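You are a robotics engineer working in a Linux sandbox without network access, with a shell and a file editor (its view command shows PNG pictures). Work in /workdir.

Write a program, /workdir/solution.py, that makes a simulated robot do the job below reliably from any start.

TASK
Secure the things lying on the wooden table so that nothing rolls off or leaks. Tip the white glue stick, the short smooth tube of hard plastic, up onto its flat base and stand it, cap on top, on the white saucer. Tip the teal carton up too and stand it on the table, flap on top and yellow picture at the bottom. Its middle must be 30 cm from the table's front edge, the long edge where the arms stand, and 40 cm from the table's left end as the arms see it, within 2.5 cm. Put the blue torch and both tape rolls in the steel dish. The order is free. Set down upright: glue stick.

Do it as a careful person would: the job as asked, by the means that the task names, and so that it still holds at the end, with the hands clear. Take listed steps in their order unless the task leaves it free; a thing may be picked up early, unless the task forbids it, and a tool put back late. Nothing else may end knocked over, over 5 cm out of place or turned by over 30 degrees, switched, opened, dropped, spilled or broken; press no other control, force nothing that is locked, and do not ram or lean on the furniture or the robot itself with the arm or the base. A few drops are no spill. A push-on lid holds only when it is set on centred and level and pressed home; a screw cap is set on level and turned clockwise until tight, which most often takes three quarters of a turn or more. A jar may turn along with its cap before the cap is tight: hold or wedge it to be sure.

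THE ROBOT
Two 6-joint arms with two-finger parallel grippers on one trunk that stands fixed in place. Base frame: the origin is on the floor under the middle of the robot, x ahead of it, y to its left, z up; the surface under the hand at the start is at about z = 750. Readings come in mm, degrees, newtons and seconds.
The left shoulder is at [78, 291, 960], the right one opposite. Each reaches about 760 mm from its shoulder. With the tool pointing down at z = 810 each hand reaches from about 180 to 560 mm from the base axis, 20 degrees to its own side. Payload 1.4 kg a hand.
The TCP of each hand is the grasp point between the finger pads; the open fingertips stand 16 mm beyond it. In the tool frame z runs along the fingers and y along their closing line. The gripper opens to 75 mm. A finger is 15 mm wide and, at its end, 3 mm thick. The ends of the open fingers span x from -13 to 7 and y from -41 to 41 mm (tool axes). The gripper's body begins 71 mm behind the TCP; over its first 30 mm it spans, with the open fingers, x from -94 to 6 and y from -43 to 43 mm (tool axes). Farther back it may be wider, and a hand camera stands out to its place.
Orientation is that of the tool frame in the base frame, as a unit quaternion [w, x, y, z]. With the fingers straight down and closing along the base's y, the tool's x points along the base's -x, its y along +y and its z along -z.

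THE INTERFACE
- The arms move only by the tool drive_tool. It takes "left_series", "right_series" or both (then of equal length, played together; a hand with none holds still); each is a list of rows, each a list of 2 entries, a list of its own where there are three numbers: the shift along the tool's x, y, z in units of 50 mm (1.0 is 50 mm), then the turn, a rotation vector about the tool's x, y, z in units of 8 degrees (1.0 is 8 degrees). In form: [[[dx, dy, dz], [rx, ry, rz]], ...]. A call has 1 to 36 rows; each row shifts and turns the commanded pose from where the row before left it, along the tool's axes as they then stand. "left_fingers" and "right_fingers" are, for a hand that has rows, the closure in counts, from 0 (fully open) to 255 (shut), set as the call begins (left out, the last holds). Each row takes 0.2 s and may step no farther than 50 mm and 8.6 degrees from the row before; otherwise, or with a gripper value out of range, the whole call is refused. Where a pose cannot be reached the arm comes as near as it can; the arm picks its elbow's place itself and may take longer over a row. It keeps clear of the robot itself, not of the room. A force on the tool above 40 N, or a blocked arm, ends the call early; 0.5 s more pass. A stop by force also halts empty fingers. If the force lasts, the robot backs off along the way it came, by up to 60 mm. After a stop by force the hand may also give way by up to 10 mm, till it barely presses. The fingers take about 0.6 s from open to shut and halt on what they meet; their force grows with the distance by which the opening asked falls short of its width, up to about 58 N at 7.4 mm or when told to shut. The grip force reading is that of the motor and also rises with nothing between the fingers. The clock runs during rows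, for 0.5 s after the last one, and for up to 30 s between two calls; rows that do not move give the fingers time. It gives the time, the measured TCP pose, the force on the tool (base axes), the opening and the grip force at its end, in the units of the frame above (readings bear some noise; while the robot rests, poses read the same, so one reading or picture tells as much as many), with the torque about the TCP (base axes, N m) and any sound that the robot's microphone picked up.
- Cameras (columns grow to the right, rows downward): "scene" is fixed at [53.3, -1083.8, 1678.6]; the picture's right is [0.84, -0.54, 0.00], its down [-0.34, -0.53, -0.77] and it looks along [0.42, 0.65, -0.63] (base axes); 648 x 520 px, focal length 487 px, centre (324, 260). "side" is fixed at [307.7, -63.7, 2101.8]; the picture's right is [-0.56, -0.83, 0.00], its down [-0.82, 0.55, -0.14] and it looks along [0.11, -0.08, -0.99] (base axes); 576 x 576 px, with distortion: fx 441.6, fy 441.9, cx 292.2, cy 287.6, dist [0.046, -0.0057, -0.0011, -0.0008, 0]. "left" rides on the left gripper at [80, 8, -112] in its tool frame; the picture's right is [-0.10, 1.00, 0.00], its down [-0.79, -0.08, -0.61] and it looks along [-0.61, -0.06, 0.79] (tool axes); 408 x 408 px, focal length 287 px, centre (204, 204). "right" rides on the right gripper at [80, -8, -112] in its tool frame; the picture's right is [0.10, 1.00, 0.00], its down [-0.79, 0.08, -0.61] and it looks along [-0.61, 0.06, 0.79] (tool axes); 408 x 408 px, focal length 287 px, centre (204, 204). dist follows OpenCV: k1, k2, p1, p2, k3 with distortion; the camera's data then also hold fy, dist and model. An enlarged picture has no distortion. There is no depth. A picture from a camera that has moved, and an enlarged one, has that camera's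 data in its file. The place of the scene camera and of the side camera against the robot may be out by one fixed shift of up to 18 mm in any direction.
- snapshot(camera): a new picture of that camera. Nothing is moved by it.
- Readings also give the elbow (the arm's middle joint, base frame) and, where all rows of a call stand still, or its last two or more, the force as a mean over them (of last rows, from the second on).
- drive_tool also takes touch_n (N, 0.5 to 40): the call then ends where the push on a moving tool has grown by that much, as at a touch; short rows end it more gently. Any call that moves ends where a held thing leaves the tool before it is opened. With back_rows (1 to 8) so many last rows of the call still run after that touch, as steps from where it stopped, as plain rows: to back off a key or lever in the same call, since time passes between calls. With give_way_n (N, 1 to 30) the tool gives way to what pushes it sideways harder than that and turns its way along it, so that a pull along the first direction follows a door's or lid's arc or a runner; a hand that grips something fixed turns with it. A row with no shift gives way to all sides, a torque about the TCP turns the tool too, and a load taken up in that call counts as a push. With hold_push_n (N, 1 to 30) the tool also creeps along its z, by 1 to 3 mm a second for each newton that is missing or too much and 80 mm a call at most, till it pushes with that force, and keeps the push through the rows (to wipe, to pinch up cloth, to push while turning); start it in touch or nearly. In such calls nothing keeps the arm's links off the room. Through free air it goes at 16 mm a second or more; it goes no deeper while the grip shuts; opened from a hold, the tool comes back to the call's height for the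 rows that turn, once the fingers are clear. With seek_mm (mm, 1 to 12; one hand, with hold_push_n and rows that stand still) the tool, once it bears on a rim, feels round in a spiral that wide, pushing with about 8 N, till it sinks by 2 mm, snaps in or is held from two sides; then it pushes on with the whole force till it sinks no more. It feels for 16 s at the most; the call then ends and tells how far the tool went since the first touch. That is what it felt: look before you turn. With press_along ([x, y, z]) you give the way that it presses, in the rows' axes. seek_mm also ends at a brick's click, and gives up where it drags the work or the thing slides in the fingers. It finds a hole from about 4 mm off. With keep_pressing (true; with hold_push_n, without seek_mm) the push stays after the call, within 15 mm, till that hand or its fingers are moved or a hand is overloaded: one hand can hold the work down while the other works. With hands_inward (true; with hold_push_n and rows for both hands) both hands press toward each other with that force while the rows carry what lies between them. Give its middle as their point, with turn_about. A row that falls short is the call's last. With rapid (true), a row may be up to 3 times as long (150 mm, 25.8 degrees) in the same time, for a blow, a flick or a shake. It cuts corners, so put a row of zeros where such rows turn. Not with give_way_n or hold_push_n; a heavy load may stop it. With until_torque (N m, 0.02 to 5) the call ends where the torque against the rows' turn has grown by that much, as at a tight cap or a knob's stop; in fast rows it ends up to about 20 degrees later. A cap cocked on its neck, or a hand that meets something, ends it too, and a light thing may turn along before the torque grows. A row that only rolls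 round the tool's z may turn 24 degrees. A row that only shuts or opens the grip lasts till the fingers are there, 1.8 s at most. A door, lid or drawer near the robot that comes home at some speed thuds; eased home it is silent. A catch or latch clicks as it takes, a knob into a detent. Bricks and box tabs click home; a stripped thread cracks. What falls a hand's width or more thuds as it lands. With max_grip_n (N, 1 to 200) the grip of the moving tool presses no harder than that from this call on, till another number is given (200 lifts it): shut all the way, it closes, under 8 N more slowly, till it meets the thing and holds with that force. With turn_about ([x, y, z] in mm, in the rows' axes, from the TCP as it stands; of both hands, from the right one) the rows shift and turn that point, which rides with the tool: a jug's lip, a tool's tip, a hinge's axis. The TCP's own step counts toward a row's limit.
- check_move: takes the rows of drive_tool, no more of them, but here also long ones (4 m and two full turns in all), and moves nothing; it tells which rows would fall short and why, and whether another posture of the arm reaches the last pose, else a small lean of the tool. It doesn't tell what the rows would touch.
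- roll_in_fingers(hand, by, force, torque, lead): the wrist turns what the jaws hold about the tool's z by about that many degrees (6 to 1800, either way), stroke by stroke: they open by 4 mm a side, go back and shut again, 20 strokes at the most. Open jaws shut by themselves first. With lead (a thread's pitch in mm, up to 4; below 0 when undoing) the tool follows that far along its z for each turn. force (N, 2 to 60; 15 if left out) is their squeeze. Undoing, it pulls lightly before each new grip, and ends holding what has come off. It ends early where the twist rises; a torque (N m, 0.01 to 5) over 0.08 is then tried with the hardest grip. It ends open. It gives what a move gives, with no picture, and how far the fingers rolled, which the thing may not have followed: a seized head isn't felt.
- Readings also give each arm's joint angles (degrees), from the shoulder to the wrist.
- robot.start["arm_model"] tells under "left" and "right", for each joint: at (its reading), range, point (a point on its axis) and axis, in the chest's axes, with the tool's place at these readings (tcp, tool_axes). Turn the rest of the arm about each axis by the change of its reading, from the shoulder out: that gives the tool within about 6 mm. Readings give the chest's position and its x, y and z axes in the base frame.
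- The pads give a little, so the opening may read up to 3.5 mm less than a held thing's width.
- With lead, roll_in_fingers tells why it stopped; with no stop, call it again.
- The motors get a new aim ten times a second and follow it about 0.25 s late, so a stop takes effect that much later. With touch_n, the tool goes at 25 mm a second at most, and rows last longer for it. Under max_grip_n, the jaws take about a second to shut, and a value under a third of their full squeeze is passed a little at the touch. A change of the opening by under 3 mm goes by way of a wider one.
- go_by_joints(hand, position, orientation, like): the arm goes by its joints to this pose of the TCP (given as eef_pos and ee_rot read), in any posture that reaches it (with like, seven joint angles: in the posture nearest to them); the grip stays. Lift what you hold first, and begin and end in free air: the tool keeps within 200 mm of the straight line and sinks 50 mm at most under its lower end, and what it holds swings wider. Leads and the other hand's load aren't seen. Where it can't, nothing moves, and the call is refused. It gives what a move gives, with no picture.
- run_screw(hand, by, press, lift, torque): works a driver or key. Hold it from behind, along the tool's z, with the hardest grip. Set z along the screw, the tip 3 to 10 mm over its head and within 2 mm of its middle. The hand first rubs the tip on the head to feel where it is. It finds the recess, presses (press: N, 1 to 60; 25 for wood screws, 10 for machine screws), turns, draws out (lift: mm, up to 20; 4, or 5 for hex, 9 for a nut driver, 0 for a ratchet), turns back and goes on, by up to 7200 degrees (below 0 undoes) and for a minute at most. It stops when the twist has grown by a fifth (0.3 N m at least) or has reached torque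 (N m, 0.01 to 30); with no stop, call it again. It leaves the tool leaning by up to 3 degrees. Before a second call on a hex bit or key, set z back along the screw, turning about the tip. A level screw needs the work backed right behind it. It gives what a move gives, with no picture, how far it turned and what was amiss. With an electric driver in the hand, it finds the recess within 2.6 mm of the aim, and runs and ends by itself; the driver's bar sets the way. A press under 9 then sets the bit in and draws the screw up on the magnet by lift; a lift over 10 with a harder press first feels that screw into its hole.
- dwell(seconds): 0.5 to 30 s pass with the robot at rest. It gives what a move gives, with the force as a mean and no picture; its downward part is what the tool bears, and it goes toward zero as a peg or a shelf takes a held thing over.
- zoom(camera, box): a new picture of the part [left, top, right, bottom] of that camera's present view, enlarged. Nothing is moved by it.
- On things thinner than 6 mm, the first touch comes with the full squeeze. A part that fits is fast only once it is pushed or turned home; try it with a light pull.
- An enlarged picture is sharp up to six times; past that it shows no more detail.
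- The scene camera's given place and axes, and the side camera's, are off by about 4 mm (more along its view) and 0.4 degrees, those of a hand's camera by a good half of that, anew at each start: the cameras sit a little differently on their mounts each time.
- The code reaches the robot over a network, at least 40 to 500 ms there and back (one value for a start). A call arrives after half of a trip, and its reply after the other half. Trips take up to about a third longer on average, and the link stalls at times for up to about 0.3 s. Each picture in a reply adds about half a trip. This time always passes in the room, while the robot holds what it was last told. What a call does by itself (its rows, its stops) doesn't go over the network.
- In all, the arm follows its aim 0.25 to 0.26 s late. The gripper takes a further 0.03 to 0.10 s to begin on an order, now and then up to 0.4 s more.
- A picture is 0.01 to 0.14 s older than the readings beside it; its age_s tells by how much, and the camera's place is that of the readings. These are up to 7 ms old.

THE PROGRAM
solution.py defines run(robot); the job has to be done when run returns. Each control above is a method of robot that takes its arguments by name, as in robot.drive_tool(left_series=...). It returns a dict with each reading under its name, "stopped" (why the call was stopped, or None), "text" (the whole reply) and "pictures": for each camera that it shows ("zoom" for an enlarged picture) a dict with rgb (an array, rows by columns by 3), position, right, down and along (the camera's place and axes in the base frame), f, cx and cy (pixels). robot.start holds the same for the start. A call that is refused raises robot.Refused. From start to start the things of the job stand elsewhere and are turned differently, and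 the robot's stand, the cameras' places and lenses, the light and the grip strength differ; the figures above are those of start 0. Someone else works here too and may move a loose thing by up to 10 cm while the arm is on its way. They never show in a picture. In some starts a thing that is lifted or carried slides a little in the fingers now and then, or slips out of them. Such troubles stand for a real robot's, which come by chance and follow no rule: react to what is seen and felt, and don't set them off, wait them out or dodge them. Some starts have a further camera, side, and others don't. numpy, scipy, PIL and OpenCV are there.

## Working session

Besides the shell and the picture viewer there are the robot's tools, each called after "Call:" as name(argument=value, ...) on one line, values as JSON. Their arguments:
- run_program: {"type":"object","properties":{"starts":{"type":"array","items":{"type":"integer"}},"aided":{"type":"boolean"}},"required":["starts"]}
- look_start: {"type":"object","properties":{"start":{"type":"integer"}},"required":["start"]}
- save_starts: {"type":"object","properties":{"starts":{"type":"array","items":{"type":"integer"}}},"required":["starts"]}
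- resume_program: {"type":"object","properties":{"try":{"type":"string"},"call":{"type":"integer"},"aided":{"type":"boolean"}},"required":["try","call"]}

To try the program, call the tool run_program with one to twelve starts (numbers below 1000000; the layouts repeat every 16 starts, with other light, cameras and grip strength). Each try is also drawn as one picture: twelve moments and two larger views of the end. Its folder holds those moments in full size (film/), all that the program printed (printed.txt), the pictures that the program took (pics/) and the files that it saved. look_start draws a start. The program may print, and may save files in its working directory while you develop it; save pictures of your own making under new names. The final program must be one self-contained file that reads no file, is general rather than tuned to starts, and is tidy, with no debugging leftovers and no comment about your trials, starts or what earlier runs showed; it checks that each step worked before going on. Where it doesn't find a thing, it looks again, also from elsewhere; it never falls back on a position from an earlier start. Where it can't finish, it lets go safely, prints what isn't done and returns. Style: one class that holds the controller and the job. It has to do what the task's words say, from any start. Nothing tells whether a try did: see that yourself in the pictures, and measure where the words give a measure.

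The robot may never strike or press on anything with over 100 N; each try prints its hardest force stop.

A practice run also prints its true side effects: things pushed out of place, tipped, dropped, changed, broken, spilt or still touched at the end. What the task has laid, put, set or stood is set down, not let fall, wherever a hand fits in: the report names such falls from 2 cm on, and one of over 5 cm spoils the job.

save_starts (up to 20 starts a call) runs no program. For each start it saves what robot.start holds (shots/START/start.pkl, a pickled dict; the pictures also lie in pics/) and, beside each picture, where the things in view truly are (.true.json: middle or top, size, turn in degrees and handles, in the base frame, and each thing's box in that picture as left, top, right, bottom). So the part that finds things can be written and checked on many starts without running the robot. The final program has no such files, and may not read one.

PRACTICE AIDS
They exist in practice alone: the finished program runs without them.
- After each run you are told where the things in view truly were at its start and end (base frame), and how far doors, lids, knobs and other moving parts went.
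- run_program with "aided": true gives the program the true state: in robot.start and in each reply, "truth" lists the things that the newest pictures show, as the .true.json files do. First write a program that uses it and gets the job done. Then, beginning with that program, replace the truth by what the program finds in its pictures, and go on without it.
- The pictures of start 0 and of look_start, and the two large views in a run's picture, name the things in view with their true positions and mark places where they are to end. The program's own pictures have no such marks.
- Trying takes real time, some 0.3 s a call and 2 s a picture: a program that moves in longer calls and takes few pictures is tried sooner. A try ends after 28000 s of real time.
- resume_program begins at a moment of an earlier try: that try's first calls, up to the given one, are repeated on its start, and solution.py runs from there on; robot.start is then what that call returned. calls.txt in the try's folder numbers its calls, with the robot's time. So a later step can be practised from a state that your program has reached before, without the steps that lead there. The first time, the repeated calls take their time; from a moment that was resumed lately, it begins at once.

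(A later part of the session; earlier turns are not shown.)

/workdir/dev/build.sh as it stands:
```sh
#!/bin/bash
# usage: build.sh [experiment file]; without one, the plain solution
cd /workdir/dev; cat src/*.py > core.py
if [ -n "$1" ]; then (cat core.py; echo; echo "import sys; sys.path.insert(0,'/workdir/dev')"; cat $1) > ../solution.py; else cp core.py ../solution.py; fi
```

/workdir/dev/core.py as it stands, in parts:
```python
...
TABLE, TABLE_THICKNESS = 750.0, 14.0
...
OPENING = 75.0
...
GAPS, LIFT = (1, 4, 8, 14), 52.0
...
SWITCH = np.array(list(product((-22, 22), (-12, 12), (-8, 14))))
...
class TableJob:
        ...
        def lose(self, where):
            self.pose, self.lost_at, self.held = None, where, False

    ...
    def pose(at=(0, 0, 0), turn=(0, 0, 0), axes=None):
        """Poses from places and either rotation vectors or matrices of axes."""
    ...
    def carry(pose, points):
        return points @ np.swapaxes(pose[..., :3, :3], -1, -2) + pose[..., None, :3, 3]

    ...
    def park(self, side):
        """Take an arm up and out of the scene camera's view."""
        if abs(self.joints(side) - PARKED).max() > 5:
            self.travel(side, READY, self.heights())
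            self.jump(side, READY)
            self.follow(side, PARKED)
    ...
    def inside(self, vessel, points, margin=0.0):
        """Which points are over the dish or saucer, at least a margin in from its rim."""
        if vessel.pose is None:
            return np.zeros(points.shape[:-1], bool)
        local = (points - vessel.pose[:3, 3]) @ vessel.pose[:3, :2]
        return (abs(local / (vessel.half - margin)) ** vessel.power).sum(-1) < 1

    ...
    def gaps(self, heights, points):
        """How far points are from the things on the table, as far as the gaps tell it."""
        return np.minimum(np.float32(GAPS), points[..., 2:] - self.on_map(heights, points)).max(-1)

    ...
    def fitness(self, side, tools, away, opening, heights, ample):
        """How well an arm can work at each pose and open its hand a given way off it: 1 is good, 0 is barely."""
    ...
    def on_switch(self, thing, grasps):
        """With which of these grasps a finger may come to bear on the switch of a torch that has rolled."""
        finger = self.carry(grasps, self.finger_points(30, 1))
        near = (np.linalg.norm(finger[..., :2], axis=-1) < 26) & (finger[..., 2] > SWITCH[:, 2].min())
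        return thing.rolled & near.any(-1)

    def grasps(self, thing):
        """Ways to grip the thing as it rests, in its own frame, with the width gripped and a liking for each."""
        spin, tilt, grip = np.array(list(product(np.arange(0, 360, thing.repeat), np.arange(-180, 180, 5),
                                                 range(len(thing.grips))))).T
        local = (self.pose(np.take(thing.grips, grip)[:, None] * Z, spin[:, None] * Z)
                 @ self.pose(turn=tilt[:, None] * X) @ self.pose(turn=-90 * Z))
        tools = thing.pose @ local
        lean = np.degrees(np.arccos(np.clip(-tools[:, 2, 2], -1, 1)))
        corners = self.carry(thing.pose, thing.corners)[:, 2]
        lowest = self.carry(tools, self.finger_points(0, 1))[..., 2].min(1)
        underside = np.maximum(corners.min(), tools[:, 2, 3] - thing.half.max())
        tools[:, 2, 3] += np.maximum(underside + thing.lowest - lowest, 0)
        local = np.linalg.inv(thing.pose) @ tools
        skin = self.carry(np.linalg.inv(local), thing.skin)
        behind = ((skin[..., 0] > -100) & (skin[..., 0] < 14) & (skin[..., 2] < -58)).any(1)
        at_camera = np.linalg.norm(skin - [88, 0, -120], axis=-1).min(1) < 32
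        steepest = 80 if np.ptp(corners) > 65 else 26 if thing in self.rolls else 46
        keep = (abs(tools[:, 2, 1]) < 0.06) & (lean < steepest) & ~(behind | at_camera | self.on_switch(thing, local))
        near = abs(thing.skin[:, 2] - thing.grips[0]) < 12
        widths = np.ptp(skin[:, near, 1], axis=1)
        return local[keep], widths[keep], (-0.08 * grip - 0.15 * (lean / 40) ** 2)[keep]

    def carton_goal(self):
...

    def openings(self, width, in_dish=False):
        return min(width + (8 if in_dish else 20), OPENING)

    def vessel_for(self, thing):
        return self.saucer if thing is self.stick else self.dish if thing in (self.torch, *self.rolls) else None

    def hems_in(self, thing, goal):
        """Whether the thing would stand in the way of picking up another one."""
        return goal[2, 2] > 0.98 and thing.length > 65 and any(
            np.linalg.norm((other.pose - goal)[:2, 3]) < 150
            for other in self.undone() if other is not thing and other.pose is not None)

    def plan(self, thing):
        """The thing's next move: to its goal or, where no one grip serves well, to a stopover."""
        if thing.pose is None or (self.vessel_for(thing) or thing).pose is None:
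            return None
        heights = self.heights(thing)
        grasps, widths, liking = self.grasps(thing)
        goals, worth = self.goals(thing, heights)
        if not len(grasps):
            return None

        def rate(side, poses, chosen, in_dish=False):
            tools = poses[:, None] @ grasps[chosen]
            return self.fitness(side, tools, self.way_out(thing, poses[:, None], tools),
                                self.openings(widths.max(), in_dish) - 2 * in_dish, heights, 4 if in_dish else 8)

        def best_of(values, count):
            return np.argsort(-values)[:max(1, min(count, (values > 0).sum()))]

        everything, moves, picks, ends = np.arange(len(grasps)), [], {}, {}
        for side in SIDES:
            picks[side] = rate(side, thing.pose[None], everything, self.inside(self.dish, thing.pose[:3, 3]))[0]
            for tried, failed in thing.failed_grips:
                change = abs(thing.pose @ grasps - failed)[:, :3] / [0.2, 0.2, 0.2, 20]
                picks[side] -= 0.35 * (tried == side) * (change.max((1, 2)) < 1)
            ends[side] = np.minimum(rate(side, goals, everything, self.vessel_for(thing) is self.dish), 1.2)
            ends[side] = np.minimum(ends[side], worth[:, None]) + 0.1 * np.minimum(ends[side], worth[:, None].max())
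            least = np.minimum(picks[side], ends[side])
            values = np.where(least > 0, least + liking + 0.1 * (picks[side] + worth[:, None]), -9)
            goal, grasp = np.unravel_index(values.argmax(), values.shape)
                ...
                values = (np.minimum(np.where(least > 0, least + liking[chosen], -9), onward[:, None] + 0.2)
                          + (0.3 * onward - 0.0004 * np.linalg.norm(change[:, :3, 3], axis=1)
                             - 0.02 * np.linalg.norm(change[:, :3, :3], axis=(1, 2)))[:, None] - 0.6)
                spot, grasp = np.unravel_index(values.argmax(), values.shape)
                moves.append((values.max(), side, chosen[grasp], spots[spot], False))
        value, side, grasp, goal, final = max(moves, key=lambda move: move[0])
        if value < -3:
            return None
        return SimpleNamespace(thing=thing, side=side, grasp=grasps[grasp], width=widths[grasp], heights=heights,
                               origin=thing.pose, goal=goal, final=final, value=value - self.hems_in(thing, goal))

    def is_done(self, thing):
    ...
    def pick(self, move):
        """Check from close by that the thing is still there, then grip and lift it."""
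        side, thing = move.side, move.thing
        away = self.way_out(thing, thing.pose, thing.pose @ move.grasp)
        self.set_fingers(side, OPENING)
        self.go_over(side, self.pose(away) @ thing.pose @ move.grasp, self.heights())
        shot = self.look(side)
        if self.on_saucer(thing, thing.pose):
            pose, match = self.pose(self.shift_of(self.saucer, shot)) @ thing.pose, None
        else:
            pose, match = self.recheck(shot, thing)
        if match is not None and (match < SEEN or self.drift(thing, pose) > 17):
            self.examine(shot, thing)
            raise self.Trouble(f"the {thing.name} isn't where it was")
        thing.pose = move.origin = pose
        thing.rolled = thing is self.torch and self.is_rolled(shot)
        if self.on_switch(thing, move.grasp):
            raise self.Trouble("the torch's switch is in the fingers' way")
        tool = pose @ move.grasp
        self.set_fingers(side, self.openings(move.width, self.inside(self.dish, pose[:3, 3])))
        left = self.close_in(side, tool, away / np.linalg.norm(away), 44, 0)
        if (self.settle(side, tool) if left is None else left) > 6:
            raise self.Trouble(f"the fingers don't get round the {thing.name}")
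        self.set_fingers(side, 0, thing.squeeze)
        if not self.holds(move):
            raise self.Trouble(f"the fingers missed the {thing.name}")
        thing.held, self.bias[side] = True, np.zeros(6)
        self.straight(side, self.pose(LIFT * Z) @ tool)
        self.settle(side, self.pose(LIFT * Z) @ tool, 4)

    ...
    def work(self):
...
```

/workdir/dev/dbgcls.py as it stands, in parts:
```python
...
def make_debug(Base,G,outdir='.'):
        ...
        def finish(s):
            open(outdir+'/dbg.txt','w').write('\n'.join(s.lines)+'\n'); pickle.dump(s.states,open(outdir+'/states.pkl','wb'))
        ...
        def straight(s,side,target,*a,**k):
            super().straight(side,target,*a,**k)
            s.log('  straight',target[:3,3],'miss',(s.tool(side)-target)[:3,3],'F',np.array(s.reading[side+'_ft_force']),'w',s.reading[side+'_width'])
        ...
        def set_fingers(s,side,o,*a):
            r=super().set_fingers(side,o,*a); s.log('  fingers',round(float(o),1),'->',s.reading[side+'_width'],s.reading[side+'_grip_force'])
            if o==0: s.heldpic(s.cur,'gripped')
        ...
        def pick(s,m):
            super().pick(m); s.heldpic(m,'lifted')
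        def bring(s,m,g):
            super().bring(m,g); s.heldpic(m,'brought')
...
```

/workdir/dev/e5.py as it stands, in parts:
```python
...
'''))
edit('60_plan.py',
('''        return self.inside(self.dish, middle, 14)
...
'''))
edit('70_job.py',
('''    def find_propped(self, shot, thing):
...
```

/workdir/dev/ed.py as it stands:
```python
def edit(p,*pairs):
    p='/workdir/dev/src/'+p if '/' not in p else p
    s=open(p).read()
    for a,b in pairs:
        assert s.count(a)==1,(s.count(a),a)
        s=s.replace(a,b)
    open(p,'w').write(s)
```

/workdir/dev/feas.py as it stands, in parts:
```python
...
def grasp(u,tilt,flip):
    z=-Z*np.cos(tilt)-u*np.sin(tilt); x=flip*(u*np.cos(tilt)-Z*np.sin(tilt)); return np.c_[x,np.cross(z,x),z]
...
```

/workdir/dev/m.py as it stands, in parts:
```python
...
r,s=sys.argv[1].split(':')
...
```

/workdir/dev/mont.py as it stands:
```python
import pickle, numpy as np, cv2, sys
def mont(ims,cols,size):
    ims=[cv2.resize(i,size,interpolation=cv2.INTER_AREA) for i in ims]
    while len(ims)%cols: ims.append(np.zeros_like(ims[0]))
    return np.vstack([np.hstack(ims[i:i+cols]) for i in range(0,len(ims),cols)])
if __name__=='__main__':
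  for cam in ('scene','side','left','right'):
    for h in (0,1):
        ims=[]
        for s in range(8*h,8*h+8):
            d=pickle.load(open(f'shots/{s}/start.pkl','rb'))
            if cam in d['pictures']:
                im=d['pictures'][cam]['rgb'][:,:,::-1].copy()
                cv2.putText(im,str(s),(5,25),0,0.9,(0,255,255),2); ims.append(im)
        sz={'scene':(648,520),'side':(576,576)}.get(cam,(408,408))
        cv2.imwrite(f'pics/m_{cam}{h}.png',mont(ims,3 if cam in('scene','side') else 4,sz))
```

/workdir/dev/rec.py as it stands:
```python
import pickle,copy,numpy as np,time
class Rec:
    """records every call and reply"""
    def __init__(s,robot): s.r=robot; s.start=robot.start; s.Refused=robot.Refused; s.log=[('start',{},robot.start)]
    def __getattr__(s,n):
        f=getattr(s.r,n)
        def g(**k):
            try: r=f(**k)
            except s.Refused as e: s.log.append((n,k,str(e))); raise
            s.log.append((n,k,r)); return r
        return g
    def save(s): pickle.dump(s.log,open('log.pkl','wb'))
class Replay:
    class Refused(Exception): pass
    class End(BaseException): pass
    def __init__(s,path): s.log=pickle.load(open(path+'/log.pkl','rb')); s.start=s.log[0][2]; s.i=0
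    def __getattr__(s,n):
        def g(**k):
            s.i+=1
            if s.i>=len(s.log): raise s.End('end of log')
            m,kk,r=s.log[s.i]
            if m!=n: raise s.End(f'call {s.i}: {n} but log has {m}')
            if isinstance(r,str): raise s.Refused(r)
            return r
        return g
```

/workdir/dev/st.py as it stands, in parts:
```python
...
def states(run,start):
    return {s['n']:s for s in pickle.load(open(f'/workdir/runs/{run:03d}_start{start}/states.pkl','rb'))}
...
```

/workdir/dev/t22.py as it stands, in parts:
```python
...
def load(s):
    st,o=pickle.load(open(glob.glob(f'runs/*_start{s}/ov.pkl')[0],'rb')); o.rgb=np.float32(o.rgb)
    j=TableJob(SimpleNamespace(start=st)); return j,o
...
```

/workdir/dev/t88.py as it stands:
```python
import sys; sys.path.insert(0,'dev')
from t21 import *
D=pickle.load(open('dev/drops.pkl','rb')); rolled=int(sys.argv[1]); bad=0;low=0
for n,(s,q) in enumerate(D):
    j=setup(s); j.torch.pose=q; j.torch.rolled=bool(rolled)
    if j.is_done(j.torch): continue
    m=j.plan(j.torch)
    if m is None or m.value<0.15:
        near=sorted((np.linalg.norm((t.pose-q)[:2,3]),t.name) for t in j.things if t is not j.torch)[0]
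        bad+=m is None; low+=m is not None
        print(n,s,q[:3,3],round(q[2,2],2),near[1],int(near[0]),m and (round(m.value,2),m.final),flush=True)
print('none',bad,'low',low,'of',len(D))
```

```bash
cd /workdir/dev; cat > e6.py <<'EOF'
from ed import edit
edit('60_plan.py',
('''        near = (np.linalg.norm(finger[..., :2], axis=-1) < 26) & (finger[..., 2] > SWITCH[:, 2].min())
        return thing.rolled & near.any(-1)
''','''        abreast = (finger[..., 2] > SWITCH[:, 2].min()) & (finger[..., 2] < SWITCH[:, 2].max())
        return thing.rolled & (abreast & (np.linalg.norm(finger[..., :2], axis=-1) < 26)).any(-1)
'''),
('''    def grasps(self, thing):
''','''    def grasps(self, thing, grips):
'''),
('''range(len(thing.grips))))).T
        local = (self.pose(np.take(thing.grips, grip)''','''range(len(grips))))).T
        local = (self.pose(np.take(grips, grip)'''),
('''        underside = np.maximum(corners.min(), tools[:, 2, 3] - thing.half.max())
''','''        near = abs(thing.skin[:, 2] - grips[0]) < 12
        underside = np.maximum(corners.min(), tools[:, 2, 3] - thing.skin[near, :2].max() - 0.5)
'''),
('''        near = abs(thing.skin[:, 2] - thing.grips[0]) < 12
        widths = np.ptp(skin[:, near, 1], axis=1)
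        return local[keep], widths[keep], (-0.08 * grip - 0.15 * (lean / 40) ** 2)[keep]
''','''        liking = -0.08 * grip - 0.003 * abs(grips[0] - thing.grips[0]) - 0.15 * (lean / 40) ** 2
        return local[keep], np.ptp(skin[:, near, 1], axis=1)[keep], liking[keep]
'''),
('''    def openings(self, width, in_dish=False):
        return min(width + (8 if in_dish else 20), OPENING)
''','''    def openings(self, width, tight=False):
        return min(width + (8 if tight else 20), OPENING)
'''),
('''    def plan(self, thing):
        """The thing's next move: to its goal or, where no one grip serves well, to a stopover."""
        if thing.pose is None or (self.vessel_for(thing) or thing).pose is None:
            return None
        heights = self.heights(thing)
        grasps, widths, liking = self.grasps(thing)
''','''    def plan(self, thing):
        """The thing's next move; one that is hard to get at is taken with the fingers barely open, or by an end."""
        if thing.pose is None or (self.vessel_for(thing) or thing).pose is None:
            return None
        moves = [self.plan_with(thing, thing.grips, self.inside(self.dish, thing.pose[:3, 3]))]
        if moves[0] is None or moves[0].ease < 0.4:
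            end = thing.length * np.array([0.33, 0.42])
            moves += [self.plan_with(thing, grips, True) for grips in (thing.grips, -end, end)]
        return max(filter(None, moves), key=lambda move: move.value, default=None)

    def plan_with(self, thing, grips, tight):
        """The best move with one of these grips: to the goal or, where no one grasp serves well, to a stopover."""
        heights = self.heights(thing)
        grasps, widths, liking = self.grasps(thing, grips)
'''),
('''        def rate(side, poses, chosen, in_dish=False):
''','''        def rate(side, poses, chosen, tight=False):
'''),
('''self.openings(widths.max(), in_dish) - 2 * in_dish, heights, 4 if in_dish else 8)''',
 '''self.openings(widths.max(), tight) - 2 * tight, heights, 4 if tight else 8)'''),
('''everything, self.inside(self.dish, thing.pose[:3, 3]))[0]''','''everything, tight)[0]'''),
('''        return SimpleNamespace(thing=thing, side=side, grasp=grasps[grasp], width=widths[grasp], heights=heights,
                               origin=thing.pose, goal=goal, final=final, value=value - self.hems_in(thing, goal))
''','''        return SimpleNamespace(thing=thing, side=side, grasp=grasps[grasp], width=widths[grasp], tight=tight,
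                               origin=thing.pose, goal=goal, final=final, heights=heights,
                               ease=picks[side][grasp], value=value - self.hems_in(thing, goal))
'''))
edit('70_job.py',
('''self.openings(move.width, self.inside(self.dish, pose[:3, 3])))''','''self.openings(move.width, move.tight))'''))
EOF
PYTHONPATH=. python3 e6.py && ./build.sh && awk 'length>120' core.py; cd ..; cat dev/t74.py | head -20
python3 dev/t88.py 0 > /tmp/q0.txt 2>&1 & python3 dev/t88.py 1 > /tmp/q1.txt 2>&1; wait; cat /tmp/q0.txt; echo; cat /tmp/q1.txt
```

```text
import sys; sys.path.insert(0,'dev')
from t21 import *
def boxd(j,P):
    L=abs((P-j.carton.pose[:3,3])@j.carton.pose[:3,:3])-[29,21,71]; return np.linalg.norm(np.maximum(L,0),axis=-1).min()
rng=np.random.default_rng(0)
for s in map(int,sys.argv[1:]):
    j=setup(s); out=f'{s}:'; t0=time.time()
    for k in range(14):
        m=j.next_move()
        if m is None: break
        t=m.thing; a=t.pose@m.grasp; lean=np.degrees(np.arccos(-a[2,2]))
        out+=f' {t.name[:3]}:{m.side[0]}{m.value:.2f}/{lean:.0f}'+('' if m.final else '>')
        if t is not j.carton and j.is_done(j.carton):
            ds=[]
            for p in (m.origin,m.goal):
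                L=j.links(m.side,j.joints_for(m.side,p@m.grasp)[0]); ax=(L[4]-L[3])/65; u=np.cross(ax,Z); u/=np.linalg.norm(u); v=np.cross(ax,u)
                cyl=np.vstack([L[3]+tt*ax+30*(j.ring(2)@np.array([u,v])) for tt in range(20,91,10)])
                ds.append((boxd(j,np.linspace(L[1],L[2],20))-40,boxd(j,np.linspace(L[2],L[3],8))-35,boxd(j,cyl)))
            out+=str(np.min(ds,0))
        t.detours+=not m.final; t.pose=m.goal.copy(); t.pose[2,3]=j.floor(m.goal[:3,3])+j.resting(t)[2,3]
41 5 [ 436. -214.  767.] 0.03 dish 84 (np.float64(-0.13), True)
48 6 [438. 173. 767.] 0.03 glue stick 78 (np.float64(0.08), False)
68 8 [ 415. -249.  767.] 0.03 dish 72 None
none 1 low 2 of 128

34 4 [446. -53. 796.] 0.53 dish 71 (np.float64(0.07), True)
41 5 [ 436. -214.  767.] 0.03 dish 84 (np.float64(-0.13), True)
48 6 [438. 173. 767.] 0.03 glue stick 78 (np.float64(0.01), False)
68 8 [ 415. -249.  767.] 0.03 dish 72 None
73 9 [479. 159. 793.] 0.47 saucer 96 (np.float64(0.09), False)
89 11 [ 442. -159.  789.] 0.34 dish 33 (np.float64(0.12), True)
none 1 low 5 of 128
```

```bash
cd /workdir; (python3 dev/t74.py 0 1 2 3 4 5 6 7 > /tmp/a.txt 2>&1 & python3 dev/t74.py 8 9 10 11 12 13 14 15 > /tmp/b.txt 2>&1; wait); cat /tmp/a.txt /tmp/b.txt | cut -c1-220
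cat > dev/expD.py <<'EOF'
from rec import Rec
from dbgcls import make_debug
def run(robot):
    import traceback,os
    for case in range(40):
        try: os.mkdir(f'/tmp/case_{case}'); break
        except FileExistsError: pass
    kind=('dish head','dish tail','saucer head','saucer tail','carton','saucer side')[case%6]
    class P(make_debug(TableJob,globals())):
        staged=False
        def make(s,m):
            if s.staged or m.thing is not s.torch or (kind.startswith('dish') and not m.final):
                if s.staged: print('grip',m.grasp[2,3].round(),m.tight,round(m.ease,2))
                return super().make(m)
            s.cur=m; s.pick(m); s.staged=True
            R=s.torch.rests[0]
            if kind.startswith('dish'):
                sg=1 if kind=='dish head' else -0.3
                G=np.array([s.dish.pose@s.pose([0,y,22],h*Z)@s.pose(sg*25*X)@R for y in(-88,88) for h in(0,180)]); G[:,2,3]=TABLE+62
            elif kind=='carton':
                G=np.array([s.pose([*(s.carton.pose[:2,3]+[x,0]),TABLE+50],h*Z)@R for x in(-55,55) for h in(90,-90)])
            else:
                off={'saucer head':[-65,0,0],'saucer tail':[65,0,0],'saucer side':[0,45,0]}[kind]
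                G=np.array([s.pose([*s.saucer.pose[:2,3],TABLE+35],h*Z)@s.pose(off)@R for h in range(0,360,10)])
            f=np.minimum(s.fitness(m.side,G@m.grasp,LIFT*Z,40,m.heights,8),1)
            f=f+0.02*s.gaps(m.heights,s.carry(G,s.torch.skin)*[1,1,0]+TABLE*Z).mean(1).clip(-20,20)
            g=G[f.argmax()]; print('staging',kind,round(f.max(),2),g[:3,3].round())
            s.bring(m,g); s.straight(m.side,g@m.grasp)
            if kind.startswith('dish'):
                d=(s.dish.pose-g)[:3,3]@s.dish.pose[:3,1]; g=s.pose(np.sign(d)*17*s.dish.pose[:3,1])@g; s.straight(m.side,g@m.grasp)
            s.set_fingers(m.side,45); s.straight(m.side,s.pose(LIFT*Z)@g@m.grasp); s.set_fingers(m.side,OPENING)
            s.torch.lose(g); s.park(m.side)
            r=robot.snapshot(camera='scene')
            print('truth',[(t['centre'],t['yaw'],t['tilt']) for t in r.get('truth',[]) if t['name']=='pocket torch'] if isinstance(r.get('truth'),list) else str(r.get('truth'))[:200])
        def undone(s): return [t for t in super().undone() if t is s.torch or not s.is_done(s.torch)]
    R=Rec(robot); j=P(R)
    try: j.work()
    except Exception: print(traceback.format_exc()[-900:])
    finally: R.save(); j.finish()
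EOF
cd dev; ./build.sh expD.py; rm -rf /tmp/case_*
```

```text
0: tor:r1.17/43 tap:r1.24/25 tap:r1.22/25 car:r0.92/0> car:r1.40/20 glu:r1.00/25[97. 85. 97.] [] 4s
1: tor:l1.21/38 tap:l0.88/0> tap:r1.24/25 tap:r0.85/5> tap:r1.20/15 car:r1.28/5 glu:l0.89/0>[163. 136.  77.] glu:r1.36/30[147. 144. 163.] [] 10s
2: tor:r1.22/38 tap:r1.29/15 tap:r1.28/25 car:r1.28/5 glu:l0.91/0>[188. 166. 107.] glu:r1.36/30[154. 156. 177.] [] 5s
3: tor:l1.21/38 tap:r1.14/25 tap:r1.19/25 car:l1.22/25 glu:l1.29/40[276. 275. 242.] [] 3s
4: tor:l1.32/17 tap:r1.18/15 tap:r1.30/15 car:l1.07/45 glu:r1.02/25[96. 77. 91.] [] 3s
5: tor:l0.90/42 tap:r1.30/15 tap:r0.85/10 car:r0.92/0> car:r1.40/20 glu:r1.00/25[113.  98. 107.] [] 4s
6: tor:l0.77/13> tor:r1.43/13 tap:r1.30/15 tap:r1.20/15 car:l1.22/25 glu:l1.29/40[318. 291. 242.] [] 3s
7: tor:l0.67/37> tor:r1.44/7 tap:r1.29/20 tap:r1.29/20 car:r0.86/25> car:l1.40/20 glu:l1.11/40[277. 272. 247.] [] 4s
8: tor:l0.88/2> tor:r1.31/2 tap:r1.17/20 tap:r1.29/20 car:r1.28/5 glu:l0.91/0>[188. 166. 107.] glu:r1.36/30[146. 126. 137.] [] 5s
9: tor:l0.79/2> tor:r1.43/13 tap:r1.30/15 tap:r1.29/20 car:l1.22/25 glu:l1.29/40[283. 282. 242.] [] 3s
10: tor:l0.86/2> tor:r1.28/27 tap:r0.98/10 tap:r0.71/0> tap:r1.09/15 car:r1.28/5 glu:l0.89/0>[163. 136.  77.] glu:r1.36/30[162. 166. 190.] [] 8s
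11: tor:l0.56/32> tor:r1.26/7 tap:r1.22/25 tap:r1.14/15 car:l1.22/25 glu:l1.29/40[340. 292. 243.] [] 3s
12: tor:r1.18/37 tap:r1.30/15 tap:r0.62/10 car:r0.92/0> car:r1.40/20 glu:r1.00/25[96. 69. 80.] [] 6s
13: tor:l1.05/37 tap:r1.32/15 tap:r1.08/15 car:l1.15/45 glu:r1.02/25[112.  82.  93.] [] 3s
14: tor:l1.25/32 tap:r1.30/15 tap:r1.28/25 car:l1.22/25 glu:l1.08/40[276. 275. 242.] [] 3s
15: tor:l0.77/3> tor:r1.30/22 tap:r1.30/15 tap:r1.30/15 car:l1.15/45 glu:r1.02/25[93. 68. 82.] [] 3s
```

Call:
run_program(starts=[160,162,174,164,163,172], aided=true)

```text
start 160: the program ran to its end; ended at 405 s after 199 calls; force stops 0; side effects: none; picture: runs/042_start160/film.png
truly, at the start (base frame, mm): glue stick middle [314.0, 118.0, 760.0], turned -90.0 degrees; saucer top [577.0, 160.0, 755.0], turned 32.0 degrees; cough syrup carton middle [400.0, 1.0, 771.0], turned 0.0 degrees; table top top [715.0, -250.0, 750.0], turned -90.0 degrees; pocket torch middle [366.0, 213.0, 767.0], turned -145.0 degrees; dressing dish top [368.0, -242.0, 754.0], turned -78.0 degrees; plaster tape roll middle [282.0, -17.0, 762.0], turned -157.0 degrees; plaster tape roll middle [263.0, -93.0, 762.0], turned 74.0 degrees; torch switch middle [364.0, 212.0, 784.0], slid to 0.0 (shut 0.0, open 8.0); glue stick cap middle [282.0, 118.0, 760.0], turned -90.0 degrees; carton flap middle [400.0, 73.0, 771.0], turned to -0.0 degrees (shut 0.0, open 88.0); steel dressing dish middle [368.0, -242.0, 769.0], turned -78.0 degrees; saucer middle [577.0, 160.0, 759.0], turned 32.0 degrees; long wrapped bandage middle [566.0, -266.0, 762.0]
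truly, at the end (base frame, mm): glue stick middle [314.0, 118.0, 760.0], turned -90.0 degrees; saucer top [577.0, 160.0, 755.0], turned 32.0 degrees; cough syrup carton middle [400.0, 1.0, 771.0], turned 0.0 degrees; table top top [715.0, -250.0, 750.0], turned -90.0 degrees; pocket torch middle [380.0, -245.0, 771.0], turned 98.0 degrees; dressing dish top [369.0, -243.0, 754.0], turned -79.0 degrees; plaster tape roll middle [342.0, -219.0, 767.0], turned 64.0 degrees; plaster tape roll middle [263.0, -93.0, 762.0], turned 74.0 degrees
truly, parts that move: torch switch slides from 0 (shut) to 8 (open) mm: 0 at the start, 0 to 0 on the way, 0 at the end; carton flap turns from 0 (shut) to 88 (open) degrees: -0 at the start, -0 to -0 on the way, -0 at the end; clear case lid turns from 0 (shut) to 95 (open) degrees: -0 at the start, -0 to -0 on the way, -0 at the end; red latch turns from 0 (shut) to 70 (open) degrees: 0 at the start, 0 to 0 on the way, 0 at the end
corner [256.7 357.7 750. ] -0.35 sights 12
staging dish tail 1.28 [ 460. -225.  812.]
truth [([440.0, -232.0, 767.0], 102.0, 3)]
propped [ 445.5 -224.3  766.2] [-0.22, 0.97, 0.04] 0.65 1.6s
propped [ 445.5 -224.3  766.2] [-0.22, 0.97, 0.04] 0.65 1.6s
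grip 14.0 False 1.2
tape  r goal v1.44 lean 0>0 [ 343. -213.  766.]
grip -54.0 True 1.0
torch r stop v0.45 lean 27>27 [ 473. -274.  767.]
grip -19.0 False 1.16
torch r goal v1.25 lean 32>32 [ 384. -237.  771.]
All is done.

start 162: the program ran to its end; ended at 269 s after 118 calls; force stops 0; side effects: none; picture: runs/042_start162/film.png
truly, at the start (base frame, mm): glue stick middle [314.0, 68.0, 760.0], turned -90.0 degrees; saucer top [581.0, 178.0, 755.0], turned -3.0 degrees; cough syrup carton middle [400.0, -49.0, 771.0], turned 0.0 degrees; table top top [715.0, -300.0, 750.0], turned -90.0 degrees; pocket torch middle [417.0, 159.0, 767.0], turned -150.0 degrees; dressing dish top [430.0, -308.0, 754.0], turned 121.0 degrees; plaster tape roll middle [307.0, -28.0, 762.0], turned 111.0 degrees; plaster tape roll middle [282.0, -185.0, 762.0], turned -153.0 degrees; glue stick cap middle [282.0, 68.0, 760.0], turned -90.0 degrees; torch switch middle [415.0, 158.0, 784.0], slid to 0.0 (shut 0.0, open 8.0); carton flap middle [400.0, 23.0, 771.0], turned to -0.0 degrees (shut 0.0, open 88.0); steel dressing dish middle [430.0, -308.0, 769.0], turned 121.0 degrees; saucer middle [581.0, 178.0, 759.0], turned -3.0 degrees
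truly, at the end (base frame, mm): glue stick middle [314.0, 68.0, 760.0], turned -90.0 degrees; saucer top [581.0, 178.0, 755.0], turned -3.0 degrees; cough syrup carton middle [400.0, -49.0, 771.0], turned 0.0 degrees; table top top [715.0, -300.0, 750.0], turned -90.0 degrees; pocket torch middle [424.0, -319.0, 771.0], turned 126.0 degrees; dressing dish top [430.0, -309.0, 754.0], turned 122.0 degrees; plaster tape roll middle [307.0, -28.0, 762.0], turned 111.0 degrees; plaster tape roll middle [282.0, -185.0, 762.0], turned -153.0 degrees
truly, parts that move: torch switch slides from 0 (shut) to 8 (open) mm: 0 at the start, 0 to 0 on the way, 0 at the end; carton flap turns from 0 (shut) to 88 (open) degrees: -0 at the start, -0 to -0 on the way, -0 at the end; red latch turns from 0 (shut) to 70 (open) degrees: 0 at the start, 0 to 0 on the way, 0 at the end; first-aid box lid turns from 0 (shut) to 90 (open) degrees: -0 at the start, -0 to -0 on the way, -0 at the end; clear case lid turns from 0 (shut) to 95 (open) degrees: -0 at the start, -0 to -0 on the way, -0 at the end
corner [245.  297.6 750. ] -0.14 sights 12
staging saucer tail -1.92 [529. 131. 802.]
truth [([515.0, 121.0, 778.0], -138.0, 9)]
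propped [511.5 118.1 778.5] [-0.74, -0.66, -0.15] 0.88 1.7s
propped [511.5 118.1 778.5] [-0.74, -0.66, -0.15] 0.88 1.6s
grip -27.0 False 0.79
torch r goal v0.74 lean 44>33 [ 416. -323.  771.]
All is done.

start 174: the program ran to its end; ended at 285 s after 156 calls; force stops 0; side effects: none; picture: runs/042_start174/film.png
truly, at the start (base frame, mm): glue stick middle [364.0, 168.0, 760.0], turned -90.0 degrees; saucer top [621.0, 171.0, 755.0], turned -12.0 degrees; cough syrup carton middle [450.0, 51.0, 771.0], turned 0.0 degrees; table top top [765.0, -200.0, 750.0], turned -90.0 degrees; pocket torch middle [352.0, 333.0, 767.0], turned -22.0 degrees; dressing dish top [386.0, -216.0, 754.0], turned 132.0 degrees; plaster tape roll middle [347.0, 7.0, 762.0], turned -75.0 degrees; plaster tape roll middle [396.0, -65.0, 762.0], turned -105.0 degrees; glue stick cap middle [332.0, 168.0, 760.0], turned -90.0 degrees; torch switch middle [355.0, 332.0, 784.0], slid to 0.0 (shut 0.0, open 8.0); carton flap middle [450.0, 123.0, 771.0], turned to -0.0 degrees (shut 0.0, open 88.0); steel dressing dish middle [386.0, -216.0, 769.0], turned 132.0 degrees; saucer middle [621.0, 171.0, 759.0], turned -12.0 degrees; long wrapped bandage middle [616.0, -216.0, 762.0]
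truly, at the end (base frame, mm): glue stick middle [364.0, 168.0, 760.0], turned -90.0 degrees; saucer top [621.0, 171.0, 755.0], turned -12.0 degrees; cough syrup carton middle [450.0, 51.0, 771.0], turned 0.0 degrees; table top top [765.0, -200.0, 750.0], turned -90.0 degrees; pocket torch middle [397.0, -210.0, 771.0], turned 128.0 degrees; dressing dish top [386.0, -213.0, 754.0], turned 131.0 degrees; plaster tape roll middle [347.0, 7.0, 762.0], turned -75.0 degrees; plaster tape roll middle [396.0, -65.0, 762.0], turned -105.0 degrees
truly, parts that move: torch switch slides from 0 (shut) to 8 (open) mm: 0 at the start, 0 to 0 on the way, -0 at the end; carton flap turns from 0 (shut) to 88 (open) degrees: -0 at the start, -0 to -0 on the way, -0 at the end; red latch turns from 0 (shut) to 70 (open) degrees: 0 at the start, 0 to 0 on the way, 0 at the end; clear case lid turns from 0 (shut) to 95 (open) degrees: -0 at the start, -0 to -0 on the way, -0 at the end; first-aid box lid turns from 0 (shut) to 90 (open) degrees: -0 at the start, -0 to -0 on the way, -0 at the end
corner [291.2 410.  750. ] -0.01 sights 11
staging saucer side 1.01 [587. 212. 802.]
truth [([584.0, 209.0, 783.0], 42.0, 16)]
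propped [579.5 216.6 785.3] [0.74, 0.67, 0.03] 0.9 1.5s
propped [579.5 216.6 785.3] [0.74, 0.67, 0.03] 0.9 1.6s
grip -19.0 False 1.2
torch l goal v1.25 lean 32>32 [ 386. -196.  771.]
grip -19.0 True 1.2
torch r goal v1.45 lean 3>3 [ 394. -202.  771.]
All is done.

start 164: the program ran to its end; ended at 577 s after 292 calls; force stops 0; side effects: none; picture: runs/042_start164/film.png
truly, at the start (base frame, mm): glue stick middle [313.0, 168.0, 760.0], turned -90.0 degrees; saucer top [533.0, 203.0, 755.0], turned 8.0 degrees; cough syrup carton middle [400.0, 51.0, 771.0], turned 0.0 degrees; table top top [715.0, -200.0, 750.0], turned -90.0 degrees; pocket torch middle [398.0, 359.0, 767.0], turned -27.0 degrees; dressing dish top [411.0, -116.0, 754.0], turned -9.0 degrees; plaster tape roll middle [327.0, 122.0, 762.0], turned 4.0 degrees; plaster tape roll middle [296.0, -14.0, 762.0], turned 3.0 degrees; glue stick cap middle [281.0, 168.0, 760.0], turned -90.0 degrees; torch switch middle [400.0, 358.0, 784.0], slid to 0.0 (shut 0.0, open 8.0); carton flap middle [400.0, 123.0, 771.0], turned to -0.0 degrees (shut 0.0, open 88.0); steel dressing dish middle [411.0, -116.0, 769.0], turned -9.0 degrees; saucer middle [533.0, 203.0, 759.0], turned 8.0 degrees; long wrapped bandage middle [566.0, -216.0, 762.0]
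truly, at the end (base frame, mm): glue stick middle [534.0, 204.0, 791.0], turned 115.0 degrees; saucer top [533.0, 203.0, 755.0], turned 8.0 degrees; cough syrup carton middle [547.0, -8.0, 821.0], turned -180.0 degrees; table top top [715.0, -200.0, 750.0], turned -90.0 degrees; pocket torch middle [409.0, -109.0, 771.0], turned -5.0 degrees; dressing dish top [412.0, -121.0, 754.0], turned -6.0 degrees; plaster tape roll middle [425.0, -146.0, 766.0], turned 175.0 degrees; plaster tape roll middle [382.0, -140.0, 766.0], turned -6.0 degrees
truly, parts that move: torch switch slides from 0 (shut) to 8 (open) mm: 0 at the start, 0 to 0 on the way, -0 at the end; carton flap turns from 0 (shut) to 88 (open) degrees: -0 at the start, -0 to -0 on the way, -0 at the end; clear case lid turns from 0 (shut) to 95 (open) degrees: -0 at the start, -0 to -0 on the way, -0 at the end; red latch turns from 0 (shut) to 70 (open) degrees: 0 at the start, 0 to 0 on the way, 0 at the end
corner [243.9 403.6 750. ] 0.08 sights 12
staging carton 1.26 [451.  58. 817.]
truth [([455.0, 57.0, 767.0], -90.0, 2)]
propped [451.5  61.1 766.1] [-0.0, -1.0, 0.04] 0.89 1.7s
propped [451.5  61.1 766.1] [-0.0, -1.0, 0.04] 0.89 1.5s
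grip 14.0 False 1.2
tape  r goal v1.44 lean 0>0 [ 376. -129.  766.]
grip 15.0 False 1.0
tape  r goal v1.21 lean 10>10 [ 433. -139.  766.]
grip 6.0 False 0.92
glue  r goal v0.98 lean 25>65 [529. 205. 796.]
overview lost ['glue stick']
saucer (array([529., 208., 796.]), array([0., 0., 1.])) 0.94
grip 60.0 True 0.75
carto l goal v-0.47 lean 45>45 [545.   4. 821.]
overview lost ['glue stick']
saucer (array([529., 208., 796.]), array([0., 0., 1.])) 1.02
grip -19.0 False 1.2
torch l goal v0.35 lean 37>37 [414. -99. 785.]
overview lost ['glue stick']
saucer (array([529., 208., 796.]), array([0., 0., 1.])) 0.97
All is done.

start 163: the program ran to its end; ended at 720 s after 344 calls; force stops 0; side effects: none; picture: runs/042_start163/film.png
truly, at the start (base frame, mm): glue stick middle [363.0, 168.0, 760.0], turned -90.0 degrees; saucer top [587.0, 167.0, 755.0], turned 11.0 degrees; cough syrup carton middle [450.0, 51.0, 771.0], turned 0.0 degrees; table top top [765.0, -200.0, 750.0], turned -90.0 degrees; pocket torch middle [486.0, 326.0, 767.0], turned 107.0 degrees; dressing dish top [380.0, -200.0, 754.0], turned -93.0 degrees; plaster tape roll middle [391.0, 107.0, 762.0], turned -89.0 degrees; plaster tape roll middle [321.0, -36.0, 762.0], turned -115.0 degrees; glue stick cap middle [331.0, 168.0, 760.0], turned -90.0 degrees; steel dressing dish middle [380.0, -200.0, 769.0], turned -93.0 degrees; carton flap middle [450.0, 123.0, 771.0], turned to -0.0 degrees (shut 0.0, open 88.0); torch switch middle [486.0, 328.0, 784.0], slid to 0.0 (shut 0.0, open 8.0); saucer middle [587.0, 167.0, 759.0], turned 11.0 degrees; long wrapped bandage middle [616.0, -216.0, 762.0]
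truly, at the end (base frame, mm): glue stick middle [590.0, 168.0, 791.0], turned 48.0 degrees; saucer top [587.0, 167.0, 755.0], turned 11.0 degrees; cough syrup carton middle [601.0, -3.0, 821.0], turned -142.0 degrees; table top top [765.0, -200.0, 750.0], turned -90.0 degrees; pocket torch middle [659.0, 123.0, 777.0], turned 149.0 degrees; dressing dish top [379.0, -200.0, 754.0], turned -93.0 degrees; plaster tape roll middle [355.0, -227.0, 766.0], turned 117.0 degrees; plaster tape roll middle [357.0, -172.0, 766.0], turned 87.0 degrees
truly, parts that move: carton flap turns from 0 (shut) to 88 (open) degrees: -0 at the start, -0 to -0 on the way, -0 at the end; torch switch slides from 0 (shut) to 8 (open) mm: 0 at the start, 0 to 0 on the way, -0 at the end; red latch turns from 0 (shut) to 70 (open) degrees: 0 at the start, 0 to 0 on the way, 0 at the end; clear case lid turns from 0 (shut) to 95 (open) degrees: -0 at the start, -0 to -0 on the way, -0 at the end; first-aid box lid turns from 0 (shut) to 90 (open) degrees: -0 at the start, -0 to -0 on the way, -0 at the end
corner [289.2 404.  750. ] -0.17 sights 12
overview lost ['tape roll']
staging saucer head 0.02 [636. 135. 802.]
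truth [([659.0, 123.0, 777.0], 149.0, 12)]
propped [649.9 127.8 776.9] [-0.84, 0.5, 0.21] 0.82 1.6s
propped [649.9 127.8 776.9] [-0.84, 0.5, 0.21] 0.82 1.7s
grip -17.0 False 0.64
torch l goal v0.66 lean 43>53 [ 357. -201.  771.]
propped [650.2 125.5 778.5] [-0.85, 0.5, 0.19] 0.65 1.6s
propped [650.2 125.5 778.5] [-0.85, 0.5, 0.19] 0.65 1.5s
Trouble: the torch isn't where it was.
grip 14.0 False 1.2
tape  r goal v1.44 lean 0>0 [ 348. -167.  766.]
grip 15.0 False 1.2
tape  r goal v1.43 lean 5>5 [ 345. -226.  766.]
grip 0.0 False 1.2
carto l stop v0.92 lean 0>0 [418.  14. 771.]
grip 6.0 False 1.2
glue  l stop v0.53 lean 0>0 [388. 134. 760.]
grip 0.0 False 1.2
carto l goal v0.40 lean 20>70 [588.   3. 821.]
grip 6.0 False 1.11
glue  l goal v-0.07 lean 25>65 [575. 175. 796.]
overview lost ['saucer', 'glue stick']
saucer (array([582., 173., 796.]), array([0., 0., 1.])) 0.83
grip -17.0 True 0.36
torch l stop v-0.40 lean 43>53 [478. -17. 767.]
Trouble: the torch's switch is in the fingers' way.
overview lost ['saucer', 'glue stick']
saucer (array([583., 173., 796.]), array([0., 0., 1.])) 0.9
Not done: torch.

start 172: the program ran to its end; ended at 509 s after 267 calls; force stops 0; side effects: pocket torch was let fall 4 cm into its place; picture: runs/042_start172/film.png
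truly, at the start (base frame, mm): glue stick middle [314.0, 118.0, 760.0], turned -90.0 degrees; saucer top [554.0, 108.0, 755.0], turned 90.0 degrees; cough syrup carton middle [400.0, 1.0, 771.0], turned 0.0 degrees; table top top [715.0, -250.0, 750.0], turned -90.0 degrees; pocket torch middle [358.0, 212.0, 767.0], turned 14.0 degrees; dressing dish top [384.0, -256.0, 754.0], turned 172.0 degrees; plaster tape roll middle [270.0, 34.0, 762.0], turned 62.0 degrees; plaster tape roll middle [334.0, -8.0, 762.0], turned -9.0 degrees; torch switch middle [361.0, 212.0, 784.0], slid to 0.0 (shut 0.0, open 8.0); glue stick cap middle [282.0, 118.0, 760.0], turned -90.0 degrees; carton flap middle [400.0, 73.0, 771.0], turned to -0.0 degrees (shut 0.0, open 88.0); steel dressing dish middle [384.0, -256.0, 769.0], turned 172.0 degrees; saucer middle [554.0, 108.0, 759.0], turned 90.0 degrees; long wrapped bandage middle [566.0, -266.0, 762.0]
truly, at the end (base frame, mm): glue stick middle [556.0, 109.0, 791.0], turned 86.0 degrees; saucer top [554.0, 108.0, 755.0], turned 90.0 degrees; cough syrup carton middle [545.0, -43.0, 821.0], turned 171.0 degrees; table top top [715.0, -250.0, 750.0], turned -90.0 degrees; pocket torch middle [394.0, -333.0, 767.0], turned -7.0 degrees; dressing dish top [383.0, -266.0, 754.0], turned 173.0 degrees; plaster tape roll middle [350.0, -283.0, 766.0], turned 111.0 degrees; plaster tape roll middle [419.0, -279.0, 766.0], turned 82.0 degrees
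truly, parts that move: torch switch slides from 0 (shut) to 8 (open) mm: 0 at the start, 0 to 0 on the way, -0 at the end; carton flap turns from 0 (shut) to 88 (open) degrees: -0 at the start, -0 to -0 on the way, -0 at the end; clear case lid turns from 0 (shut) to 95 (open) degrees: -0 at the start, -0 to -0 on the way, -0 at the end; red latch turns from 0 (shut) to 70 (open) degrees: 0 at the start, 0 to 0 on the way, 0 at the end; first-aid box lid turns from 0 (shut) to 90 (open) degrees: -0 at the start, -0 to -0 on the way, -0 at the end
corner [246.3 348.1 750. ] -0.1 sights 12
staging dish head 1.28 [ 395. -350.  812.]
truth [([394.0, -331.0, 767.0], -8.0, 3)]
propped [ 392.4 -333.8  766.8] [0.99, -0.14, 0.04] 0.88 1.7s
propped [ 392.4 -333.8  766.8] [0.99, -0.14, 0.04] 0.89 1.5s
grip 16.0 False 1.2
tape  r goal v1.40 lean 20>20 [ 408. -285.  766.]
grip 14.0 False 1.2
tape  r goal v1.44 lean 0>0 [ 347. -280.  766.]
grip 0.0 False 1.2
carto l goal v1.12 lean 35>55 [541. -45. 821.]
grip 6.0 False 0.87
glue  r goal v0.99 lean 25>65 [553. 103. 796.]
overview lost ['glue stick']
saucer (array([553., 106., 796.]), array([0., 0., 1.])) 1.03
grip -19.0 False 0.12
torch r goal v0.14 lean 22>22 [ 386. -250.  782.]
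Trouble: the fingers missed the torch.
overview lost ['glue stick']
saucer (array([553., 109., 796.]), array([0., 0., 1.])) 0.97
Not done: torch.
```

```bash
cd /workdir; grep -n "torch r goal v0.14" -A22 runs/042_start172/dbg.txt | cut -c1-160; python3 - <<'EOF'
import pickle
S=pickle.load(open('runs/042_start172/states.pkl','rb'))
print([(s['n'],s['tag']) for s in S][-14:])
EOF
cat dev/m.py; cat dev/mp.py
```

```text
227:[231 t=430 cpu=31] torch r goal v0.14 lean 22>22 [ 386. -250.  782.]
228-[231 t=430 cpu=31]   fingers 75.0 -> 74.6 0.1
229-[232 t=438 cpu=31]   travel left [-10.  -5. 100.  80.  90.   0.] miss [-0.   0.  -0.3  0.3  0.  -0. ]
230-[236 t=451 cpu=31]   travel right [ -3.2  12.1 129.5  17.9  94.    2.7] miss [ 0.   0.4 -0.3  0.4  0.1  0.3]
231-[237 t=451 cpu=31]   learn right False [0. 0. 0.] left [-0.4  1.9 -0.5]
232-[237 t=451 cpu=31]   confirm right torch [ 393.2 -335.   767. ] d [-0.6 -1. ] 0.0 0.9
233-[238 t=453 cpu=31]   fingers 49.2 -> 49.0 0.0
234-[239 t=454 cpu=31]   straight [ 374.3 -332.4  819.7] miss [-1.3  0.3 -1.8] F [0.2 1.2 2.9] w 49.0
235-[240 t=456 cpu=31]   settle [-1.3  0.3 -1.8] -> [-0.4  0.4 -0.2] [-0.   0.   0.3] calls 1 bias [ 0.1 -0.3  0.1 -0.2  0.2 -0.1]
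236-[241 t=457 cpu=31]   straight [ 374.3 -332.4  804.7] miss [ 0.2 -0.2  0.3] F [-0.2 -0.3  3.1] w 49.0
237-[242 t=458 cpu=31]   straight [ 374.3 -332.4  789.7] miss [-0.6  0.3 -0.8] F [-3.5 -0.3  1.6] w 49.0
238-[243 t=460 cpu=31]   straight [ 374.3 -332.4  778.7] miss [0.9 0.6 0.6] F [0.5 0.3 3.9] w 49.0
239-[244 t=461 cpu=31]   straight [ 374.3 -332.4  774.7] miss [1.6 0.8 1.7] F [0.9 0.  1.5] w 49.0
240-[244 t=461 cpu=31]   close_in left None
241-[244 t=461 cpu=31]   settle [1.6 0.8 0.8] -> [1.6 0.8 0.8] [ 0.2 -0.5  0.1] calls 0 bias [ 0.1 -0.3  0.1 -0.2  0.2 -0.1]
242-[245 t=467 cpu=31]   fingers 0.0 -> 34.0 27.1
243-[246 t=467 cpu=31] RECOVER
244-[247 t=469 cpu=31]   fingers 48.0 -> 48.1 0.0
245-[248 t=471 cpu=31]   straight [ 375.4 -332.1  826.2] miss [-0.5  0.2 -0.8] F [-0.4 -0.1 -2.5] w 48.1
246-[249 t=472 cpu=31]   fingers 75.0 -> 74.9 0.3
247-[250 t=475 cpu=31]   travel right [-10.  -5. 100.  80.  90.   0.] miss [ 0.  -0.1  0.1  0.1 -0.1 -0.1]
248-[256 t=480 cpu=31]   confirm scene dish [ 379.7 -269.6  750. ] d [-0.3 -6.1] 2.7 0.89
249-[256 t=480 cpu=31]   confirm scene saucer [552.7 102.9 750. ] d [-0.1  0.1] 0.0 0.72
[(35, 'gripped'), (36, 'lifted'), (37, 'brought'), (38, 'saucer'), (39, 'overview'), (40, 'saucer'), (41, 'saucer'), (42, 'saucer'), (43, 'torch'), (44, 'gripped'), (45, 'overview'), (46, 'saucer'), (47, 'saucer'), (48, 'saucer')]
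import sys,glob,cv2; sys.path.insert(0,'/workdir/dev')
from mont import mont
import numpy as np
r,s=sys.argv[1].split(':')
d=f'/workdir/runs/{int(r):03d}_start{s}'
fs=sorted(glob.glob(d+'/d*.jpg'))
if len(sys.argv)>2: fs=[f for f in fs if str(int(f.split('/')[-1][1:].split('_')[0])) in sys.argv[2:]]
else: fs=[f for f in fs if 'scene' not in f]
ims=[cv2.imread(f) for f in fs]
for i,f in zip(ims,fs): cv2.putText(i,f.split('/')[-1][1:].split('_')[0],(4,36),0,.6,(255,255,255),2)
n=len(ims); cols=min(n,8 if n>24 else 6 if n>12 else 4 if n>4 else 2); sz=min(1900//cols,900 if n<3 else 470)
cv2.imwrite('/workdir/pics/t.png',mont(ims,cols,(sz,sz)))
# montage of a plain run's pictures by call number: mp.py RUN:START n...
import cv2,sys,glob,numpy as np
from mont import mont
r,s=sys.argv[1].split(':'); d=f'/workdir/runs/{int(r):03d}_start{s}'
calls=[int(l.split()[0]) for l in open(d+'/calls.txt') if 'zoom' in l]
fs=sorted(glob.glob(d+'/pics/*_zoom.png'),key=lambda f:int(f.split('/')[-1].split('_')[0])); F=dict(zip(calls,fs))
ims=[]
for n in map(int,sys.argv[2:]):
    im=cv2.imread(F[n]); im=np.uint8(np.clip(im*1.6,0,255)); cv2.putText(im,str(n),(4,20),0,.7,(0,255,255),2); ims.append(im)
cols=min(len(ims),3 if len(ims)<=6 else 4); sz=min(1800//cols,600)
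cv2.imwrite('/workdir/pics/t.png',mont(ims,cols,(sz,sz)))
```

```bash
cd /workdir/dev; python3 m.py 42:172 43 44
```

```text
(no output)
```

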